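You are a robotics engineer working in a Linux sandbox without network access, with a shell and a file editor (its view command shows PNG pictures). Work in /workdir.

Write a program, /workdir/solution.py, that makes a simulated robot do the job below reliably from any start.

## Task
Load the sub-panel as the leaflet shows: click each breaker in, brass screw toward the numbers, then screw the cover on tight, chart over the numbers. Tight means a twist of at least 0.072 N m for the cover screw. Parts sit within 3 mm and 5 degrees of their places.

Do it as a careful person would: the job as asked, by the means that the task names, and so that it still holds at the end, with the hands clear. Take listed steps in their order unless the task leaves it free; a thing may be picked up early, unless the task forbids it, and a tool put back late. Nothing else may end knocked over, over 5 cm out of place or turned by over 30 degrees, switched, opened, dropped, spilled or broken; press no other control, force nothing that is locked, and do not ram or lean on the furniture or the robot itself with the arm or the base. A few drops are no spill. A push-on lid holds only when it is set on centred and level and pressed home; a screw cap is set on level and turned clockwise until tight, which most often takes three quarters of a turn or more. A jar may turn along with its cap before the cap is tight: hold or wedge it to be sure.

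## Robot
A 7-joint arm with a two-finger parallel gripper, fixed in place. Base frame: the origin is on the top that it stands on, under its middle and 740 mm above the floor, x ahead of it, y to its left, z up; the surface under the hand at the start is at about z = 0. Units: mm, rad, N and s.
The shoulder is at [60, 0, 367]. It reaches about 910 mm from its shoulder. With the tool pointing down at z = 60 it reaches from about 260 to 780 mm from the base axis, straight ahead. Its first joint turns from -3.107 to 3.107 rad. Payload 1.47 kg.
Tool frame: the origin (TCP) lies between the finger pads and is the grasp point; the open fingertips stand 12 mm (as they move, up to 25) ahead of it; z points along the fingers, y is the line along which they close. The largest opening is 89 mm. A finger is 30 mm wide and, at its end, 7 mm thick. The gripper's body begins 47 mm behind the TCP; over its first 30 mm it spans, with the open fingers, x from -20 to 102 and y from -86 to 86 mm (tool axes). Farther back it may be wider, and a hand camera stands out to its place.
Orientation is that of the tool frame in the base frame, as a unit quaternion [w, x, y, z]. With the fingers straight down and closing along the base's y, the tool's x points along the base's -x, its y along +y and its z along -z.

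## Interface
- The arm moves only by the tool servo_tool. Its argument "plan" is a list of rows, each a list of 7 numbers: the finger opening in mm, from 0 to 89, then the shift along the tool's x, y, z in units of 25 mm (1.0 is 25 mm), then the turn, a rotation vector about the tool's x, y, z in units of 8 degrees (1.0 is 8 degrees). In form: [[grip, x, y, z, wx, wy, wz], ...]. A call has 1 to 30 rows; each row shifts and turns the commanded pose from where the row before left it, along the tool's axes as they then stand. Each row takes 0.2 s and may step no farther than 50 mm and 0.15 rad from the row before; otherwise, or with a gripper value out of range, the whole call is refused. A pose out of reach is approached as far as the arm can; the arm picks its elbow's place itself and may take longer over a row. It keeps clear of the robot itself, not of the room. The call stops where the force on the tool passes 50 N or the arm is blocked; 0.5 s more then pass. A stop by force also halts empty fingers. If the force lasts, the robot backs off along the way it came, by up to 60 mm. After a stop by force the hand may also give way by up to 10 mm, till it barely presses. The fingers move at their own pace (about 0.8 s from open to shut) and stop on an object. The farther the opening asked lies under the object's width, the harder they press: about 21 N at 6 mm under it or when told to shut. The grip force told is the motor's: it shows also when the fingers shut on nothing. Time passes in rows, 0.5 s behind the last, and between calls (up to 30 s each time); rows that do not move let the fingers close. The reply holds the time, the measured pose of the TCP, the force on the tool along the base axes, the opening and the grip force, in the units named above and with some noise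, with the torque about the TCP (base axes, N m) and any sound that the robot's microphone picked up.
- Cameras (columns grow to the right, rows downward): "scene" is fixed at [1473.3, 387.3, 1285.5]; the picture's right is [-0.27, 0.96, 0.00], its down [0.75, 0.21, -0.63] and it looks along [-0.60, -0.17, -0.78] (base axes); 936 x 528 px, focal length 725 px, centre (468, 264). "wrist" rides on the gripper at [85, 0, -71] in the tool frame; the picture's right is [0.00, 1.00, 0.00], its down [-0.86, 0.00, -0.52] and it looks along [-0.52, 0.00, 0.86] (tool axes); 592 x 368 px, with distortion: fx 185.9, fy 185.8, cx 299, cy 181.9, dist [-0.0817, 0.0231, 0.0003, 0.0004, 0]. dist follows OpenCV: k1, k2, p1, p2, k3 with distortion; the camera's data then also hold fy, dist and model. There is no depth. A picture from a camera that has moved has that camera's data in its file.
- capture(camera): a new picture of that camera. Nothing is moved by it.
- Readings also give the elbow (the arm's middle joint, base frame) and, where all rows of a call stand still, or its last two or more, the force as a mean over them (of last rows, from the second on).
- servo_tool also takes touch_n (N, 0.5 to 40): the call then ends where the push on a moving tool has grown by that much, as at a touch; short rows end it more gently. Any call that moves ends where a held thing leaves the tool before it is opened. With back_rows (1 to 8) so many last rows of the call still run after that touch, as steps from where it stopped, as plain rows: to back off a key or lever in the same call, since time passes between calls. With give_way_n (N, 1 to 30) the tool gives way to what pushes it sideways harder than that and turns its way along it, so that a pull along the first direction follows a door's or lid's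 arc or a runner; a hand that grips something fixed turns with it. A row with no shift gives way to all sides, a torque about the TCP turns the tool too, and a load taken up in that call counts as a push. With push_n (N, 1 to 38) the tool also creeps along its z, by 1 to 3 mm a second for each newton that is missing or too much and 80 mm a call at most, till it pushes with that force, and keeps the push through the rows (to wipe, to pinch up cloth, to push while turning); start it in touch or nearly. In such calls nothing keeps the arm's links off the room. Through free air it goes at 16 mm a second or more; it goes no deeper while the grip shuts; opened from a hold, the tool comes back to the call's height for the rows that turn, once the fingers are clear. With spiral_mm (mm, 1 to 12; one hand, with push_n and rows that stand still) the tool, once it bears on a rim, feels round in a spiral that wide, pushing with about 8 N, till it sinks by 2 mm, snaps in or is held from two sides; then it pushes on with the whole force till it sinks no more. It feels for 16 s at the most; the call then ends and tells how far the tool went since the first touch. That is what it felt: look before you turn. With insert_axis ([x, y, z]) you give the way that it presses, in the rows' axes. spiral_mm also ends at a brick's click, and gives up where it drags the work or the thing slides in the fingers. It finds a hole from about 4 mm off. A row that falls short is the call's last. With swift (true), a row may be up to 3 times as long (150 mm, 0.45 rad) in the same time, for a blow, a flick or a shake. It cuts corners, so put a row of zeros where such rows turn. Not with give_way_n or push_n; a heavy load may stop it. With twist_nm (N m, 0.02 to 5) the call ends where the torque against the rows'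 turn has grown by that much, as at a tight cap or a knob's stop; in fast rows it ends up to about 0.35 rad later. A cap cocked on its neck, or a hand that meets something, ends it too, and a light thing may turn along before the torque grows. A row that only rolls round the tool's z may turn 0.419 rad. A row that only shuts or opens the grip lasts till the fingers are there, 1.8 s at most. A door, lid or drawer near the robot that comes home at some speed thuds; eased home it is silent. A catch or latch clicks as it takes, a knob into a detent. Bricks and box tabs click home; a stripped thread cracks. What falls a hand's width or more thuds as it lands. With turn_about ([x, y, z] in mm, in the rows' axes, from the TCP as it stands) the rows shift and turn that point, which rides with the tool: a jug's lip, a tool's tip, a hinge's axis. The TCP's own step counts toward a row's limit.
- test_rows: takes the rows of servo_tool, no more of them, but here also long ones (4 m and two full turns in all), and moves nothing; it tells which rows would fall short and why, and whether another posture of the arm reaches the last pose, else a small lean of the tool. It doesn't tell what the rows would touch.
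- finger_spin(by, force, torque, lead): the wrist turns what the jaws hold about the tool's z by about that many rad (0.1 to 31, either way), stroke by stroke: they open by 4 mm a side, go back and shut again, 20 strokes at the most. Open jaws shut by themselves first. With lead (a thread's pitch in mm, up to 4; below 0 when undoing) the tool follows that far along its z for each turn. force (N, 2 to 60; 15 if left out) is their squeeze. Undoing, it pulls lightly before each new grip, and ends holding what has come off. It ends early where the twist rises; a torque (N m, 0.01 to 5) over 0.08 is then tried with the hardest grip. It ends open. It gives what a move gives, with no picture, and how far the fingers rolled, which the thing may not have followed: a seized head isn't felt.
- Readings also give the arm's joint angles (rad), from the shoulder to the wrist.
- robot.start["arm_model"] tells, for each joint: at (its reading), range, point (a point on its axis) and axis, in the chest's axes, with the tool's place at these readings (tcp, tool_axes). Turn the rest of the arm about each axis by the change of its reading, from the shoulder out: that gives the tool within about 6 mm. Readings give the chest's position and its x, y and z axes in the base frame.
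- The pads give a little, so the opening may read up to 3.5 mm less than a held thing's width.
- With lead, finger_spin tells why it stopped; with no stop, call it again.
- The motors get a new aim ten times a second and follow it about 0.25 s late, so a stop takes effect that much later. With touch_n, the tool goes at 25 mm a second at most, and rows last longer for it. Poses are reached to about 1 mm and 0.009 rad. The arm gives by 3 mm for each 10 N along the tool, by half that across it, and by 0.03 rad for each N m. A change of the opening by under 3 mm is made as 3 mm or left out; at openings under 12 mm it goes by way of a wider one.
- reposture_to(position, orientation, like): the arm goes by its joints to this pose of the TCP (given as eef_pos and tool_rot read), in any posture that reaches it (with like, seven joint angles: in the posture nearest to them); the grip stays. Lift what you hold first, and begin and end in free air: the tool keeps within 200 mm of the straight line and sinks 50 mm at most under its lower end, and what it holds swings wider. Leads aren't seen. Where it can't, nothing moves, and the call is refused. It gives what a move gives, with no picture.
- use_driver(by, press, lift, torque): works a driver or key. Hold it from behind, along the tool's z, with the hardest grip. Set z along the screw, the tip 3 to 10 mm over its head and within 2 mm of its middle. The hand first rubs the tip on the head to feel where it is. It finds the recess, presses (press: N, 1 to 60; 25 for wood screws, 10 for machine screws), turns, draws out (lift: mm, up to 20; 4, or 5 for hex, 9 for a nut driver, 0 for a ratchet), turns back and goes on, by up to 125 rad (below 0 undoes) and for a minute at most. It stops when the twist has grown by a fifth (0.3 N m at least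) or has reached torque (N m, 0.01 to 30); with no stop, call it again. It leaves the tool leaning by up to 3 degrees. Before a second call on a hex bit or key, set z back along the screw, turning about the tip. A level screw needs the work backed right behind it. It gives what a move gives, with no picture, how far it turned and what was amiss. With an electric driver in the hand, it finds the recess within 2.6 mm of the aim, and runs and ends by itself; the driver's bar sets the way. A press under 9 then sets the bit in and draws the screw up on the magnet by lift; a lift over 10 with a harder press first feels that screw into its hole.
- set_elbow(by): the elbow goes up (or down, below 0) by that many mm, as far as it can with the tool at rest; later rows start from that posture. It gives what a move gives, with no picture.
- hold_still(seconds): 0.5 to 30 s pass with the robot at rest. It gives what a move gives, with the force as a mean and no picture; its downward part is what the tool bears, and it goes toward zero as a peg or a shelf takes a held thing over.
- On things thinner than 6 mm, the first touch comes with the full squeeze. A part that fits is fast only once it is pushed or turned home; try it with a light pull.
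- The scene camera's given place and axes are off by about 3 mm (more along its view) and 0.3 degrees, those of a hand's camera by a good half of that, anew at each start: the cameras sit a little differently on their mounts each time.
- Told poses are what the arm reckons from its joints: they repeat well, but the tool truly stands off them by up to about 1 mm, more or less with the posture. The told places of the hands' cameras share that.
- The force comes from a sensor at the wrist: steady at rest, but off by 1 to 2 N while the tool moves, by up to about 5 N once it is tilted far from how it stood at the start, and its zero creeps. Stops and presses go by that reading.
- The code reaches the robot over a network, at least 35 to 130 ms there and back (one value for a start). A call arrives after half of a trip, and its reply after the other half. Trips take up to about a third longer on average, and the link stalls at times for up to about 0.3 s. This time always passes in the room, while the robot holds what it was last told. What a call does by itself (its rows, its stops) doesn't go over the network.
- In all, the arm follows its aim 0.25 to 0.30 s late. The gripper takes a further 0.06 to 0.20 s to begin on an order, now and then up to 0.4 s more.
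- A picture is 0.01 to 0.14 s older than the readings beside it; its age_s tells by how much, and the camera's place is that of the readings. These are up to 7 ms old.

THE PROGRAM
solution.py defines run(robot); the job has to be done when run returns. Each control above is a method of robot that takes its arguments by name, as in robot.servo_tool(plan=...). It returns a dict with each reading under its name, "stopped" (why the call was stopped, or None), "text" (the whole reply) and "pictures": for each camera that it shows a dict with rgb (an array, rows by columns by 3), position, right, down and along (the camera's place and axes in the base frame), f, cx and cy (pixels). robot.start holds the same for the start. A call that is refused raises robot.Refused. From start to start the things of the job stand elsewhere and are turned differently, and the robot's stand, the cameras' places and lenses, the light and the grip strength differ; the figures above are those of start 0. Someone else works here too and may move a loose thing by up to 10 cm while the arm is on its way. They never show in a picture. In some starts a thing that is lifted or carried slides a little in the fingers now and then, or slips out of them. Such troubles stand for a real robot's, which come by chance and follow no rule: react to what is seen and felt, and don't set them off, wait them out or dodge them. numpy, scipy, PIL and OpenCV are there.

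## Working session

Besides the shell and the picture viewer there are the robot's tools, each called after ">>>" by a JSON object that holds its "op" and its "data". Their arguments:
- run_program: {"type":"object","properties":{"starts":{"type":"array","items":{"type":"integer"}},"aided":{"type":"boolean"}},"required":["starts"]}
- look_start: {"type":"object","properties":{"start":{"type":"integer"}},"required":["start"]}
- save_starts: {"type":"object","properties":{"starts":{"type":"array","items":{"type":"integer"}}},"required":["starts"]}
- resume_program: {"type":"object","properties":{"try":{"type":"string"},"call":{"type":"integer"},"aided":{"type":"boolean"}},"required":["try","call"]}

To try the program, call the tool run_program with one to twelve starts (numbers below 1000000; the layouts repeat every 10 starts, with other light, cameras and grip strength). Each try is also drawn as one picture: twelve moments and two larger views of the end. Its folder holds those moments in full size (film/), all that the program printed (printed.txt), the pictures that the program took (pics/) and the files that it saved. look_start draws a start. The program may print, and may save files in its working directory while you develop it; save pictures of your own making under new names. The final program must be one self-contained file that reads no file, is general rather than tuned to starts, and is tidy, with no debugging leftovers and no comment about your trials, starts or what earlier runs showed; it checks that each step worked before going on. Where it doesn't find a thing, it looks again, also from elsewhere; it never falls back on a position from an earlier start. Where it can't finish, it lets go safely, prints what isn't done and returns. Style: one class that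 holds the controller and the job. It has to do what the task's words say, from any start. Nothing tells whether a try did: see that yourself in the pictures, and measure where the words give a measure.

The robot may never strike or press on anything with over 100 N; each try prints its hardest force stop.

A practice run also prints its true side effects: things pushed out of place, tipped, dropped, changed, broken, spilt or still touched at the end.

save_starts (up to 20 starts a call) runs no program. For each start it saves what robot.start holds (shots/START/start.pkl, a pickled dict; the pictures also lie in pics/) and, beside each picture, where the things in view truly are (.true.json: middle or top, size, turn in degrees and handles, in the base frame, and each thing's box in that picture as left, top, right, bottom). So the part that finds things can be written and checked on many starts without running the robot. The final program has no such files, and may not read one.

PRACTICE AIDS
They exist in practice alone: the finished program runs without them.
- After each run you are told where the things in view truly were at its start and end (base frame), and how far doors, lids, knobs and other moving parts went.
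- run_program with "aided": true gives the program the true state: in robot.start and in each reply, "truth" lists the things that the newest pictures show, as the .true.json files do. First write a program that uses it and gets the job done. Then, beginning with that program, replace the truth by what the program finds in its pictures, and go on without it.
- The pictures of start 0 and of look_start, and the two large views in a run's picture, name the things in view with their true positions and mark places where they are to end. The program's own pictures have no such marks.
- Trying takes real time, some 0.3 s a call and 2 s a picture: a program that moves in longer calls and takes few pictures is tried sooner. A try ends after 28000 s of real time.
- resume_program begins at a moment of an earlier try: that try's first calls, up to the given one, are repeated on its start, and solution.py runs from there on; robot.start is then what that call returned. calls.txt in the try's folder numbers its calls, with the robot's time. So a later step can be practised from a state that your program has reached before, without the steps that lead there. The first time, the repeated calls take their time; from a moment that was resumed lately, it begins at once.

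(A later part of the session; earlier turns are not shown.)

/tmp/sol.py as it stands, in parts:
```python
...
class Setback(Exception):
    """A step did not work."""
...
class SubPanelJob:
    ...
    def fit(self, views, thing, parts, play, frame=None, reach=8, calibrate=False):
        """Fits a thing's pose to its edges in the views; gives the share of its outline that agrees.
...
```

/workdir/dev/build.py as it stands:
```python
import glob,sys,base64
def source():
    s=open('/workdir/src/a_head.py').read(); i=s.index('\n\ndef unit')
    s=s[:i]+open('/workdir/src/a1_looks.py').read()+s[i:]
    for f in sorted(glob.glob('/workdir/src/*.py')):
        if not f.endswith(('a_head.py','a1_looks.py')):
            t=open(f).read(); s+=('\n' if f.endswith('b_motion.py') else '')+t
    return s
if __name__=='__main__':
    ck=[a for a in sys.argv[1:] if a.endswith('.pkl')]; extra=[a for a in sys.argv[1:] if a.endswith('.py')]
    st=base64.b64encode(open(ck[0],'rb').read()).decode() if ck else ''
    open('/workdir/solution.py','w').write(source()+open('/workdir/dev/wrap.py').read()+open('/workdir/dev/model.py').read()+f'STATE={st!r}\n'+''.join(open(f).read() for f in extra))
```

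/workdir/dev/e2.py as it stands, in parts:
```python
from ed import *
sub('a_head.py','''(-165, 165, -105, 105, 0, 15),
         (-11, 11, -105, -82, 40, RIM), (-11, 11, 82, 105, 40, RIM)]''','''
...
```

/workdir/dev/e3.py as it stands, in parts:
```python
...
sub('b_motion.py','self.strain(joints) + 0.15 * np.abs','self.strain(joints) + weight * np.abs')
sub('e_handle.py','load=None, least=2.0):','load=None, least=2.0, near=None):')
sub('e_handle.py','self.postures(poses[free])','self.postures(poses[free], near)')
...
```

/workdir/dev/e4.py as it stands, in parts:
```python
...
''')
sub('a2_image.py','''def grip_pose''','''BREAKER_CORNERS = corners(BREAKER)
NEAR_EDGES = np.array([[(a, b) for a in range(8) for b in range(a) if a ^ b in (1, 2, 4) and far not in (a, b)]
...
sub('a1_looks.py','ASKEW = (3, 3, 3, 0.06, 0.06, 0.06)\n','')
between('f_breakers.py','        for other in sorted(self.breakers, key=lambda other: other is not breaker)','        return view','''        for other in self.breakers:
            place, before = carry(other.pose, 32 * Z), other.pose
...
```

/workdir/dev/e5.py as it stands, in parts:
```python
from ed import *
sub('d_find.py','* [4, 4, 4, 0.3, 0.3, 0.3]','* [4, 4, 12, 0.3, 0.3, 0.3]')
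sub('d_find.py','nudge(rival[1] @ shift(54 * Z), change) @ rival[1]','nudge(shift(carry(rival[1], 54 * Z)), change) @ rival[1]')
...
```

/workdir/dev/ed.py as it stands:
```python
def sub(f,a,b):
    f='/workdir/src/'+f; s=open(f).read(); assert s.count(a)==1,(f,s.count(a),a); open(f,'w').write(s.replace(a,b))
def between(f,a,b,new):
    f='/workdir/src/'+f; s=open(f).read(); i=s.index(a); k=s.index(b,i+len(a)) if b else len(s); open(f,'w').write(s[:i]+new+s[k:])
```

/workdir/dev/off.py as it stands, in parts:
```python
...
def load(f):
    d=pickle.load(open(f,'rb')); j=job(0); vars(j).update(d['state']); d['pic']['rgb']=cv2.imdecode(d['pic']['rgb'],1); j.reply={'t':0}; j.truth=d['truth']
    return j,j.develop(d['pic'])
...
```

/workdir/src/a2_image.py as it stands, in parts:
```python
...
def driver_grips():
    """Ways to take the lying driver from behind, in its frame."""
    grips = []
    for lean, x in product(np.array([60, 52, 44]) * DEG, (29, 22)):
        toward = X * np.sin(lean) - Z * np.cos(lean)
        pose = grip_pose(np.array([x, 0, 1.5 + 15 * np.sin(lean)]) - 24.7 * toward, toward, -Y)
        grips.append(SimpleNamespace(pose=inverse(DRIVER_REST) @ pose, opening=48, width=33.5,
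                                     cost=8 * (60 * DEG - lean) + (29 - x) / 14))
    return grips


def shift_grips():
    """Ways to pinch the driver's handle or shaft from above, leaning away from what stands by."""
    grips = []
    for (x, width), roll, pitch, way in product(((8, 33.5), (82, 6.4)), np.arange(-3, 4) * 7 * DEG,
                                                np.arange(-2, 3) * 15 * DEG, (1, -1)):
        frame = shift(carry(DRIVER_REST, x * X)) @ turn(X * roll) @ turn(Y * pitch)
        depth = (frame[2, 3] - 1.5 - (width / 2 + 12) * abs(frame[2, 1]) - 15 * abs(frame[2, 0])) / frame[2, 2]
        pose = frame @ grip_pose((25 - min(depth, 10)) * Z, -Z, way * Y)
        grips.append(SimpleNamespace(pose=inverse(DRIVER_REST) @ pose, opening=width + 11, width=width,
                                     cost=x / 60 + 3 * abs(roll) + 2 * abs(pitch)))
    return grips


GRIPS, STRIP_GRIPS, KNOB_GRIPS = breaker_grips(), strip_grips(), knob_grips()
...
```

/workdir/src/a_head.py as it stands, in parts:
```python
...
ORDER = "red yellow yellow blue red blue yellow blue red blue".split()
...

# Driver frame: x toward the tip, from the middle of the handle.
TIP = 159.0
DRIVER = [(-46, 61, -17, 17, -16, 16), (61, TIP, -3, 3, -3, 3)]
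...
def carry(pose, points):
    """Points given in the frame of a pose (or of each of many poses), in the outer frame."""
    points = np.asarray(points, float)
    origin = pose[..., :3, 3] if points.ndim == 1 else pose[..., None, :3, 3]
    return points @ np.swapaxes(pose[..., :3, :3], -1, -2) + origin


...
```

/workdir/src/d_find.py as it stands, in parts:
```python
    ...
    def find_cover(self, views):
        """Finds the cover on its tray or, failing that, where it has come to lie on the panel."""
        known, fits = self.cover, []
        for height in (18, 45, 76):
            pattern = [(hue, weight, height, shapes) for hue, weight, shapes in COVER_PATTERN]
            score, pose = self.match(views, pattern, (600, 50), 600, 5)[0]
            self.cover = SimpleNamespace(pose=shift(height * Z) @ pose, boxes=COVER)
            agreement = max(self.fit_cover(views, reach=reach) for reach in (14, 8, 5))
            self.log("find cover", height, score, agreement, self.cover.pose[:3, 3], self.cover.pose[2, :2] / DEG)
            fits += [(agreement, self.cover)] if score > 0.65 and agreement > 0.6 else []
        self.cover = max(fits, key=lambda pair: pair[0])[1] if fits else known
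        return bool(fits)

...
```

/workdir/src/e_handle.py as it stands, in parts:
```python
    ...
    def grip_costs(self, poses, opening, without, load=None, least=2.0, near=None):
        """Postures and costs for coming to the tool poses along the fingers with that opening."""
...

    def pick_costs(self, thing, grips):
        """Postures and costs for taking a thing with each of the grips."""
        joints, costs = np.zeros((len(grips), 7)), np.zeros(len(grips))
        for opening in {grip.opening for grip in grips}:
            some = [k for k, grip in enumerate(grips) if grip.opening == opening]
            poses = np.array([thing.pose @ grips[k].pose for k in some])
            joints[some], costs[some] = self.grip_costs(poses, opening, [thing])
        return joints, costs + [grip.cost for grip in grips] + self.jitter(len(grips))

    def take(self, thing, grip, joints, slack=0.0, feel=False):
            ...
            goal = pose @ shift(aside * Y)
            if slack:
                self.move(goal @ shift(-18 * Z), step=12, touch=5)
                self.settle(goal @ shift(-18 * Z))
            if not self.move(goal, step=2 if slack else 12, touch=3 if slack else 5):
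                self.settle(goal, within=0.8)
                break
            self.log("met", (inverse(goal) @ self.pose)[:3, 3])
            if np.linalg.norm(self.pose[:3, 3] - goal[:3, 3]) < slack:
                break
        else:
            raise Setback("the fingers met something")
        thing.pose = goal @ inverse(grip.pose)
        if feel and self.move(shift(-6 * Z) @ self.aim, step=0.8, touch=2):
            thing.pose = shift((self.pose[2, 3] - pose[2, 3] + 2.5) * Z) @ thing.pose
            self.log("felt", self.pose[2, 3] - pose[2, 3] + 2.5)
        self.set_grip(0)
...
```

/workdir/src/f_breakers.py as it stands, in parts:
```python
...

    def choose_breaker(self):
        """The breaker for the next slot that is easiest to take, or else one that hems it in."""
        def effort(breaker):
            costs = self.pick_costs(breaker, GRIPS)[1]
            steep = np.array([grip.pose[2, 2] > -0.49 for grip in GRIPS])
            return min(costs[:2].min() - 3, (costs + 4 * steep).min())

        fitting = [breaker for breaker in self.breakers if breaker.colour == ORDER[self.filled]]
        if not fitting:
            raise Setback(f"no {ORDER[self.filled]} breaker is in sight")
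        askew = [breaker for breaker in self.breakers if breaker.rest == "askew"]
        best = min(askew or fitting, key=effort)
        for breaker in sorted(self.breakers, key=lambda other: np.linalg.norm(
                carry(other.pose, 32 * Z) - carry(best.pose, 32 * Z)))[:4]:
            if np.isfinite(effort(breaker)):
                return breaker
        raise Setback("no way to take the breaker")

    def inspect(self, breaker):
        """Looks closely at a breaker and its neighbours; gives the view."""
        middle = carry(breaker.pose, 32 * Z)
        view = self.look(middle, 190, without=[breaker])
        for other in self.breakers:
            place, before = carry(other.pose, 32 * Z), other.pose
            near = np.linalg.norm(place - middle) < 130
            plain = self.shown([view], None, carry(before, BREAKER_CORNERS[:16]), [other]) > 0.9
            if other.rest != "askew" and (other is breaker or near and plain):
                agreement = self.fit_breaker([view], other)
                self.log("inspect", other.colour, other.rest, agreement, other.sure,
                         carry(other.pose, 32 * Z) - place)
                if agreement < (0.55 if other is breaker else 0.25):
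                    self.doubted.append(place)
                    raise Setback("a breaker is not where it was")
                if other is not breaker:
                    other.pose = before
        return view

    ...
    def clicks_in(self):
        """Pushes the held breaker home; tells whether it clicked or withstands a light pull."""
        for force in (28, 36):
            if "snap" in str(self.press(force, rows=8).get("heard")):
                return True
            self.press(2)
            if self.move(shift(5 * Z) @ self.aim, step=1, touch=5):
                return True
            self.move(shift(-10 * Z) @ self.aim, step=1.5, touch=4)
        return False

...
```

```bash
cd /workdir/runs; grep -h " took " 036_*/log.txt 046_*/log.txt | awk '{print $4}' | sort | uniq -c; grep -h " met " 036_*/log.txt 046_*/log.txt | cut -c1-80; for s in 80 84 89; do grep -B6 -A3 "something lies" 046_start$s/log.txt | cut -c1-140; echo; done; grep -B8 -A8 "did not click" 046_start83/log.txt | cut -c1-140
```

```text
      2 32.8
      4 32.9
      4 33.1
      4 33.2
      6 33.3
540 t830 met [ 0.61 -0.57 -7.79]
544 t834 met [ -0.38  -0.07 -10.33]
547 t837 met [ 1.01 -0.52 -7.68]
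564 t863 met [ 0.42 -0.43 -0.24]
88 t154 met [ -0.83   0.35 -27.93]
88 t154 SETBACK the fingers met something
173 t289 met [-0.82  0.8  -4.57]
173 t289 SETBACK the fingers met something
550 t894 met [  0.08   0.36 -10.18]
553 t898 met [-0.36  0.36 -9.82]
560 t905 met [-0.09  0.1  -9.97]
577 t930 met [-1.34  0.04 -8.82]
583 t936 met [ 0.49 -0.17 -9.7 ]
588 t942 met [ 0.35 -0.03 -9.33]
476 t772 met [ 0.49 -0.31 -0.54]
476 t772 SETBACK the fingers met something
725 t1176 met [-0.16  0.79 -3.59]
528 t829 met [ 0.28 -0.85 -7.91]
534 t836 met [  0.58  -0.43 -10.4 ]
541 t843 met [-0.67  0.03 -7.6 ]
355 t568 met [ -0.21  -0.25 -11.31]
355 t568 SETBACK the fingers met something
677 t1072 met [ -0.9   -0.17 -10.64]
684 t1078 met [  0.47  -0.59 -11.42]
687 t1082 met [ -0.74   0.82 -10.72]
700 t1105 met [-0.82 -0.4  -9.98]
706 t1111 met [-0.99 -0.08 -9.6 ]
713 t1118 met [-0.26  0.18 -9.97]
655 t1071 met [-0.14 -0.32 -9.46]
658 t1074 met [  0.23  -0.18 -10.26]
665 t1082 met [-0.03  0.13 -9.56]
682 t1109 met [-0.43 -0.87 -9.49]
686 t1114 met [-0.59  0.02 -8.24]
691 t1119 met [ 0.24  0.68 -9.51]
547 t937 met [ 0.06 -0.03 -0.43]
547 t937 SETBACK the fingers met something
594 t1020 met [-0.32  0.13 -1.06]
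594 t1020 SETBACK the fingers met something
638 t1096 met [ 0.92 -0.44 -1.71]
638 t1096 SETBACK the fingers met something
682 t1173 met [-0.03 -0.27 -4.57]
682 t1173 SETBACK the fingers met something
795 t1358 met [-0.27  0.41 -1.99]
795 t1358 SETBACK the fingers met something
1055 t1757 met [-0.87 -0.45 -4.26]
121 t195 CHECKPOINT 121 stage 3
124 t198 inspect yellow lying 0.98 0.62 [-0.7  -0.82  0.  ]
124 t198 set lying 120.0 42 [443.86 -57.38]
130 t208 carry True 20.0 13 0.0 0.55 54.9
133 t211 held 0.0 [-2.43 -0.02  1.49] [-0.02  0.14 -0.02]
135 t213 down 20.1
135 t213 SETBACK something lies in the way
136 t214 carry True 0.0 11 0.0 0.46 54.9
139 t218 down 19.7
164 t248 again 0.94 [0.77 0.13 0.  ]

1049 t1900 carry True 0.0 37 0.0 1.35 250.45
1068 t1943 recess 6 -0.95 [-6.6  -9.54  2.5 ]
1076 t1952 twists 32.0 -0.02 [-0.57 -0.42  0.45] [0.   0.01 0.02 0.15 0.25 0.24] [639.61  51.39  68.54] None
1079 t1957 CHECKPOINT 1079 stage 19
1079 t1957 carry True 0.0 43 30.0 0.97 245.79
1083 t1965 down 22.22
1083 t1965 SETBACK something lies in the way
1085 t1968 carry True 30.0 12 30.0 0.64 61.25
1089 t1972 down 22.02
1115 t2002 again 0.57 [0.1  2.16 0.  ]

71 t128 CHECKPOINT 71 stage 2
74 t131 inspect yellow lying 0.96 0.39 [-0.17 -0.92  0.  ]
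74 t131 set upright 60.0 42 [ 398.22 -167.99]
81 t143 carry True 20.0 70 0.0 0.91 102.61
85 t153 held 0.53 [ 0.39 -0.01  0.5 ] [-0.01  0.52  0.03]
88 t156 down 6.85
88 t156 SETBACK something lies in the way
90 t159 carry True 10.0 64 0.0 0.93 99.67
95 t171 down 1.66
117 t197 again 0.96 [0.59 1.47 0.  ]

49 t92 down 0.57
57 t102 inspect blue lying 0.97 0.15 [-0.93 -0.45  0.  ]
57 t102 inspect red lying 0.88 0.0 [-0.76 -0.16  0.  ]
57 t102 inspect red upright 1.0 2.0 [0.72 1.   0.  ]
63 t111 carry True 20.0 29 0.0 0.43 179.6
66 t116 held 0.96 [-1.   -0.2   0.83] [-0.16  0.9  -0.01]
66 t116 panel 0.95 [ 0.2  -0.94]
74 t127 touch [ 2.22  0.62 -7.84]
82 t142 SETBACK the breaker did not click in
84 t144 carry True 33.0 29 0.0 0.45 152.66
88 t152 down -1.04
109 t176 again 0.71 [0.57 1.17 0.  ]
109 t176 again 0.64 [-0.11 -0.3   0.05]
109 t176 breakers 10 of 10
112 t190 inspect blue lying 0.54 0.0 [-0.89  0.34  0.  ]
112 t190 inspect blue lying 0.96 0.21 [-1.5   0.85  0.  ]
112 t190 inspect red lying 0.8 0.02 [-0.59 -0.14  0.  ]
```

```bash
cd /workdir/runs; sed -n 63,90p 046_start83/trace.txt | cut -c1-260;  sed -n 918,929p 046_start87/trace.txt | cut -c1-300
```

```text
63 servo_tool {'plan': (2, [0.0, 0.0, -20.0], 0.0)} t=111.3 eef_pos=[411.2, -292.9, 91.6] ft_force=[-0.1, -0.1, -1.2] torque=[0.02, -0.02, 0.0] opening=42.1 q [-0.69  0.41 -0.    2.29 -0.    0.44 -2.26]
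64 servo_tool {'plan': (15, [255.1, 22.3, -88.5], 0.0)} t=115.0 eef_pos=[527.2, -57.2, 179.9] ft_force=[-0.1, 0.1, -1.0] torque=[-0.01, -0.03, 0.01] opening=42.1 q [-0.13  0.23  0.01  2.22 -0.    0.7  -0.9 ]
65 hold_still {'seconds': 0.5} t=116.1 eef_pos=[527.3, -57.5, 180.0] ft_force=[-0.1, 0.0, -1.2] torque=[-0.01, -0.02, 0.0] opening=42.1 q [-0.13  0.23  0.01  2.22 -0.    0.7  -0.9 ]
66 capture {'camera': 'wrist'} q [0]
67 servo_tool {'plan': (1, [0.1, 0.8, 15.8], 0.0)} t=117.2 eef_pos=[528.4, -57.5, 164.8] ft_force=[0.2, 0.1, -1.0] torque=[-0.04, 0.03, 0.0] opening=42.1 q [-0.14  0.26  0.01  2.23  0.01  0.65 -0.91]
68 servo_tool {'plan': (6, [-0.6, 0.2, 51.0], 0.0), 'touch_n': 5} t=119.8 eef_pos=[528.3, -57.8, 113.1] ft_force=[-0.1, 0.1, -1.1] torque=[-0.02, 0.0, 0.01] opening=42.1 q [-0.14  0.38  0.01  2.24  0.01  0.52 -0.91]
69 servo_tool {'plan': (1, [-2.4, 0.0, 4.0], 0.0)} t=120.7 eef_pos=[525.9, -58.9, 109.7] ft_force=[0.0, 0.0, -1.1] torque=[0.0, 0.0, 0.0] opening=42.1 q [-0.14  0.39  0.01  2.25  0.01  0.51 -0.91]
70 servo_tool {'plan': (1, [0.0, 1.0, 0.9], 0.0)} t=121.5 eef_pos=[527.2, -59.7, 108.4] ft_force=[0.0, 0.0, -1.2] torque=[0.0, 0.0, 0.0] opening=42.1 q [-0.14  0.39  0.02  2.25  0.01  0.49 -0.92]
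71 servo_tool {'plan': (1, [-0.3, -0.5, -0.4], 0.0)} t=122.3 eef_pos=[526.2, -59.9, 108.9] ft_force=[0.1, -0.2, -1.2] torque=[0.02, 0.01, 0.0] opening=42.1 q [-0.15  0.39  0.02  2.24  0.02  0.51 -0.93]
72 servo_tool {'plan': (1, [0.5, 0.1, 0.1], 0.0)} t=123.2 eef_pos=[526.2, -60.1, 108.5] ft_force=[0.0, -0.1, -1.1] torque=[0.01, 0.0, 0.0] opening=42.1 q [-0.14  0.39  0.01  2.25  0.01  0.5  -0.91]
73 servo_tool {'plan': (1, [0.7, -0.0, -0.3], 0.0)} t=124.0 eef_pos=[526.9, -58.8, 109.3] ft_force=[0.0, 0.0, -1.4] torque=[0.0, 0.0, 0.0] opening=42.1 q [-0.14  0.39  0.02  2.25  0.01  0.49 -0.92]
74 servo_tool {'plan': (16, [-0.3, 0.1, 23.0], 0.0), 'touch_n': 4} t=127.0 eef_pos=[528.2, -59.0, 96.7] ft_force=[-0.1, 0.2, 0.1] torque=[0.0, 0.05, 0.01] opening=42.1 stopped=stopped in row 12: the force on the tool changed by as much as was asked; the comman
75 servo_tool {'plan': (8, [0.0, 0.0, 0.0], 0.0), 'push_n': 28.0, 'insert_axis': [0.0, 0.0, 1.0]} t=129.3 eef_pos=[528.9, -59.0, 96.4] ft_force=[-10.6, 1.8, 26.0] torque=[0.02, 0.42, -0.01] opening=42.1 q [-0.14  0.43  0.02  2.24  0.01  0.47 -0.92]
76 servo_tool {'plan': (4, [0.0, 0.0, 0.0], 0.0), 'push_n': 2.0, 'insert_axis': [0.0, 0.0, 1.0]} t=130.7 eef_pos=[526.9, -59.1, 95.9] ft_force=[-1.0, -0.4, -0.4] torque=[-0.03, 0.02, 0.04] opening=42.1 q [-0.15  0.42  0.02  2.25  0.01  0.46 -0.92]
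77 servo_tool {'plan': (5, [0.1, -0.0, -5.0], 0.0), 'touch_n': 5} t=132.3 eef_pos=[527.2, -58.9, 101.0] ft_force=[-0.1, 0.2, -1.1] torque=[-0.03, 0.0, 0.0] opening=42.1 q [-0.15  0.41  0.02  2.25  0.01  0.47 -0.92]
78 servo_tool {'plan': (7, [-0.1, 0.0, 10.0], 0.0), 'touch_n': 4} t=134.2 eef_pos=[528.0, -58.9, 96.5] ft_force=[0.1, -0.1, 0.3] torque=[0.02, 0.03, 0.0] opening=42.1 stopped=stopped in row 6: the force on the tool changed by as much as was asked; the commande
79 servo_tool {'plan': (8, [0.0, 0.0, 0.0], 0.0), 'push_n': 36.0, 'insert_axis': [0.0, 0.0, 1.0]} t=136.5 eef_pos=[530.1, -58.5, 94.8] ft_force=[-13.7, 2.3, 34.9] torque=[0.04, 0.51, -0.01] opening=42.1 q [-0.14  0.44  0.02  2.23  0.    0.46 -0.92]
80 servo_tool {'plan': (4, [0.0, 0.0, 0.0], 0.0), 'push_n': 2.0, 'insert_axis': [0.0, 0.0, 1.0]} t=137.9 eef_pos=[527.2, -59.2, 94.9] ft_force=[0.1, -0.4, -1.2] torque=[0.05, 0.02, 0.0] opening=42.1 q [-0.15  0.43  0.02  2.25  0.01  0.46 -0.92]
81 servo_tool {'plan': (5, [0.1, -0.0, -5.0], 0.0), 'touch_n': 5} t=139.5 eef_pos=[527.3, -59.0, 100.1] ft_force=[-0.3, 0.1, -0.8] torque=[-0.02, -0.04, 0.0] opening=42.1 q [-0.15  0.41  0.02  2.25  0.01  0.47 -0.92]
82 servo_tool {'plan': (7, [-0.1, 0.0, 10.0], 0.0), 'touch_n': 4} t=141.6 eef_pos=[526.9, -60.5, 90.8] ft_force=[-2.4, -1.6, 1.4] torque=[-0.05, 0.2, 0.11] opening=42.1 q [-0.15  0.44  0.02  2.24  0.    0.46 -0.92]
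83 hold_still {'seconds': 0.5} t=142.7 eef_pos=[526.9, -60.5, 90.8] ft_force=[-2.5, -1.8, 1.3] torque=[-0.01, 0.19, 0.12] opening=42.1 q [-0.15  0.44  0.02  2.24  0.    0.46 -0.92]
84 servo_tool {'plan': (3, [0.3, -0.1, -33.0], 0.0)} t=144.2 eef_pos=[527.4, -58.8, 123.0] ft_force=[-0.4, -0.2, -1.3] torque=[0.02, -0.03, 0.0] opening=42.1 q [-0.15  0.35  0.02  2.25  0.01  0.53 -0.92]
85 servo_tool {'plan': (15, [-253.2, -9.6, 24.8], 0.0)} t=147.8 eef_pos=[411.1, -291.3, 95.4] ft_force=[0.0, 0.1, -0.9] torque=[-0.03, 0.01, 0.0] opening=42.1 q [-0.74  0.4   0.04  2.29 -0.01  0.46 -2.25]
86 servo_tool {'plan': (1, [0.0, 0.0, 0.0], 0.0)} t=148.7 eef_pos=[411.4, -291.3, 95.6] ft_force=[-0.1, 0.0, -1.0] torque=[0.0, -0.02, 0.0] opening=42.1 q [-0.74  0.4   0.04  2.29 -0.02  0.46 -2.25]
87 servo_tool {'plan': (2, [-0.2, 0.1, 15.0], 0.0), 'touch_n': 4} t=149.9 eef_pos=[411.6, -291.4, 80.2] ft_force=[-0.1, 0.2, -0.8] torque=[-0.04, -0.01, 0.01] opening=42.1 q [-0.73  0.44  0.04  2.28 -0.02  0.43 -2.24]
88 servo_tool {'plan': (10, [-0.2, 0.1, 15.0], 0.0), 'touch_n': 2.5} t=152.3 eef_pos=[412.1, -291.6, 70.8] ft_force=[-0.7, 0.1, 0.7] torque=[0.01, -0.08, 0.01] opening=42.1 stopped=stopped in row 9: the force on the tool changed by as much as was asked; the co
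89 servo_tool {'plan': (1, [0.0, 0.0, 0.0], 56.0)} t=153.3 eef_pos=[410.7, -290.9, 70.8] ft_force=[-0.5, -0.1, 0.2] torque=[0.0, -0.07, 0.0] opening=56.6 q [-0.74  0.47  0.04  2.28 -0.02  0.4  -2.24]
90 servo_tool {'plan': (3, [0.0, -0.0, -45.0], 56.0)} t=154.6 eef_pos=[411.3, -291.1, 115.8] ft_force=[-0.1, 0.0, 0.3] torque=[0.0, -0.01, 0.0] opening=56.6 q [-0.74  0.35  0.04  2.29 -0.01  0.52 -2.25]
918 servo_tool {'plan': (1, [0.5, 0.2, 15.1], 0.0)} t=1374.8 eef_pos=[559.2, -8.1, 164.3] ft_force=[-0.1, 0.9, -1.6] torque=[-0.17, -0.05, -0.04] opening=42.1 q [-0.08  0.33  0.06  2.13 -0.02  0.67 -0.74]
919 servo_tool {'plan': (6, [-0.6, -0.3, 51.0], 0.0), 'touch_n': 5} t=1377.5 eef_pos=[558.9, -8.0, 112.9] ft_force=[-0.1, 1.0, -1.3] torque=[-0.18, -0.05, -0.03] opening=42.1 q [-0.07  0.44  0.05  2.14 -0.04  0.55 -0.73]
920 servo_tool {'plan': (1, [-2.4, -0.0, 4.0], 0.0)} t=1378.4 eef_pos=[557.4, -10.0, 109.6] ft_force=[-0.2, 0.6, -1.2] torque=[-0.11, -0.05, -0.03] opening=42.1 q [-0.07  0.45  0.05  2.15 -0.04  0.53 -0.73]
921 servo_tool {'plan': (1, [0.5, 0.0, 0.6], 0.0)} t=1379.2 eef_pos=[558.0, -8.5, 109.0] ft_force=[-0.3, 0.8, -1.3] torque=[-0.15, -0.07, -0.04] opening=42.1 q [-0.07  0.45  0.05  2.14 -0.04  0.53 -0.74]
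922 servo_tool {'plan': (1, [-0.9, 0.7, -0.0], 0.0)} t=1380.1 eef_pos=[557.4, -10.1, 108.4] ft_force=[-0.2, 1.0, -1.4] torque=[-0.17, -0.06, -0.03] opening=42.1 q [-0.07  0.45  0.05  2.15 -0.04  0.53 -0.73]
923 servo_tool {'plan': (1, [0.6, -0.1, -0.6], 0.0)} t=1380.9 eef_pos=[558.4, -9.7, 109.1] ft_force=[-0.2, 0.8, -1.3] torque=[-0.14, -0.05, -0.03] opening=42.1 q [-0.07  0.45  0.05  2.14 -0.04  0.54 -0.73]
924 servo_tool {'plan': (1, [-0.4, -0.4, 0.1], 0.0)} t=1381.7 eef_pos=[557.3, -10.0, 108.7] ft_force=[-0.3, 0.8, -1.4] torque=[-0.15, -0.07, -0.04] opening=42.1 q [-0.06  0.45  0.04  2.15 -0.05  0.53 -0.73]
925 servo_tool {'plan': (16, [-0.3, -0.1, 23.0], 0.0), 'touch_n': 4} t=1384.9 eef_pos=[557.7, -10.1, 94.8] ft_force=[-0.9, 0.7, 0.2] torque=[-0.14, -0.02, -0.02] opening=42.1 stopped=stopped in row 13: the force on the tool changed by as much as was asked; the commanded pose now lies on the row's li
926 servo_tool {'plan': (8, [0.0, 0.0, 0.0], 0.0), 'push_n': 28.0, 'insert_axis': [0.0, 0.0, 1.0]} t=1386.2 eef_pos=[556.8, -10.5, 87.8] ft_force=[-2.1, -1.3, 0.9] torque=[0.15, 0.02, -0.04] opening=42.1 heard=snap stopped=stopped in row 4: the force on the tool passed its limit at 50 N (the reading
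927 servo_tool {'plan': (4, [0.0, 0.0, 0.0], 0.0), 'push_n': 2.0, 'insert_axis': [0.0, 0.0, 1.0]} t=1387.7 eef_pos=[556.8, -10.5, 87.8] ft_force=[-2.3, -1.7, 0.6] torque=[0.14, 0.06, -0.01] opening=42.1 q [-0.06  0.51  0.04  2.14 -0.05  0.5  -0.72]
928 servo_tool {'plan': (1, [0.0, 0.0, 0.0], 56.0)} t=1388.9 eef_pos=[557.6, -9.5, 86.9] ft_force=[-0.3, 1.0, -0.1] torque=[-0.17, -0.06, -0.03] opening=56.4 q [-0.05  0.51  0.04  2.14 -0.06  0.49 -0.71]
929 servo_tool {'plan': (5, [0.0, 0.0, -70.0], 56.0)} t=1390.6 eef_pos=[556.9, -8.6, 156.5] ft_force=[-0.5, 1.2, -0.7] torque=[-0.2, -0.11, -0.03] opening=56.4 q [-0.06  0.34  0.05  2.14 -0.05  0.65 -0.72]
```

```bash
cd /workdir/dev; cat ed.py; cat > /tmp/ed1.py <<'E'
import sys; sys.path.insert(0,'/workdir/dev')
from ed import *
sub('a2_image.py','opening=48, width=33.5,','opening=48, width=HANDLE,')
sub('a2_image.py','product(((8, 33.5), (82, 6.4))','product(((8, HANDLE), (82, 6.4))')
sub('a2_image.py','opening=width + 11, width=width,\n                                     cost=x / 60','opening=width + 12, width=width,\n                                     cost=x / 60')
sub('a_head.py','''# Driver frame: x toward the tip, from the middle of the handle.
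TIP = 159.0''','''# Driver frame: x toward the tip, from the middle of the handle, which is a little oval.
TIP, HANDLE = 159.0, 31.8''')
sub('d_find.py','score > 0.65 and agreement > 0.6 else []','score > 0.65 and agreement > 0.45 else []')
sub('e_handle.py','''    def pick_costs(self, thing, grips):
        """Postures and costs for taking a thing with each of the grips."""
        joints, costs = np.zeros((len(grips), 7)), np.zeros(len(grips))
''','''    def pick_costs(self, thing, grips, without=()):
        """Postures and costs for taking a thing with each of the grips; a fallen one may be a tight fit."""
        joints, costs = np.zeros((len(grips), 7)), np.zeros(len(grips))
        least = -1.0 if getattr(thing, "rest", None) == "askew" else 2.0
''')
sub('e_handle.py','self.grip_costs(poses, opening, [thing])','self.grip_costs(poses, opening, [thing, *without], least=least)')
sub('e_handle.py','''- goal[:3, 3]) < slack:''','''- goal[:3, 3]) < max(slack, 3):''')
between('f_breakers.py','    def choose_breaker(self):','    def inspect(self','''    def choose_breaker(self):
        """A fallen breaker or the easiest one for the next slot, or else one that hems it in."""
        def effort(breaker, without=()):
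            costs = self.pick_costs(breaker, GRIPS, without)[1]
            steep = np.array([grip.pose[2, 2] > -0.49 for grip in GRIPS])
            return min(costs[:2].min() - 3, (costs + 4 * steep).min())

        fitting = [breaker for breaker in self.breakers if breaker.colour == ORDER[self.filled]]
        if not fitting:
            raise Setback(f"no {ORDER[self.filled]} breaker is in sight")
        askew = [breaker for breaker in self.breakers if breaker.rest == "askew"]
        for wanted in (min(some, key=effort) for some in (askew, fitting) if some):
            near = sorted(self.breakers, key=lambda other: np.linalg.norm(
                carry(other.pose, 32 * Z) - carry(wanted.pose, 32 * Z)))
            for count in range(1, 5):
                if np.isfinite(effort(wanted, near[:count])):
                    free = [breaker for breaker in near[:count][::-1] if np.isfinite(effort(breaker))]
                    if free:
                        return free[0]
        raise Setback("no way to take the breaker")

''')
sub('f_breakers.py','for force in (28, 36):','for force in (28, 36, 28):')
E
python3 /tmp/ed1.py; grep -n "def inspect" -B3 ../src/f_breakers.py
```

```text
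def sub(f,a,b):
    f='/workdir/src/'+f; s=open(f).read(); assert s.count(a)==1,(f,s.count(a),a); open(f,'w').write(s.replace(a,b))
def between(f,a,b,new):
    f='/workdir/src/'+f; s=open(f).read(); i=s.index(a); k=s.index(b,i+len(a)) if b else len(s); open(f,'w').write(s[:i]+new+s[k:])
22-                        return free[0]
23-        raise Setback("no way to take the breaker")
24-
25:    def inspect(self, breaker):
```

```bash
cd /workdir/dev; cat > /tmp/e.py <<'E'
from off import *
for f in ['046_start87/v0188','046_start87/v0415','046_start89/v0542','046_start89/v0160','046_start80/v0124']:
    j,v=load(f'/workdir/runs/{f}.pkl')
    t=time.time(); b=j.choose_breaker(); print(f,b.colour,b.rest,ORDER[j.filled],time.time()-t)
E
./py /tmp/e.py; python3 build.py
```

```text
046_start87/v0188 yellow askew yellow 0.1567835807800293
046_start87/v0415 yellow askew yellow 0.15987801551818848
046_start89/v0542 blue askew blue 0.49614477157592773
046_start89/v0160 yellow lying yellow 0.6944243907928467
046_start80/v0124 yellow lying yellow 0.6987438201904297
```

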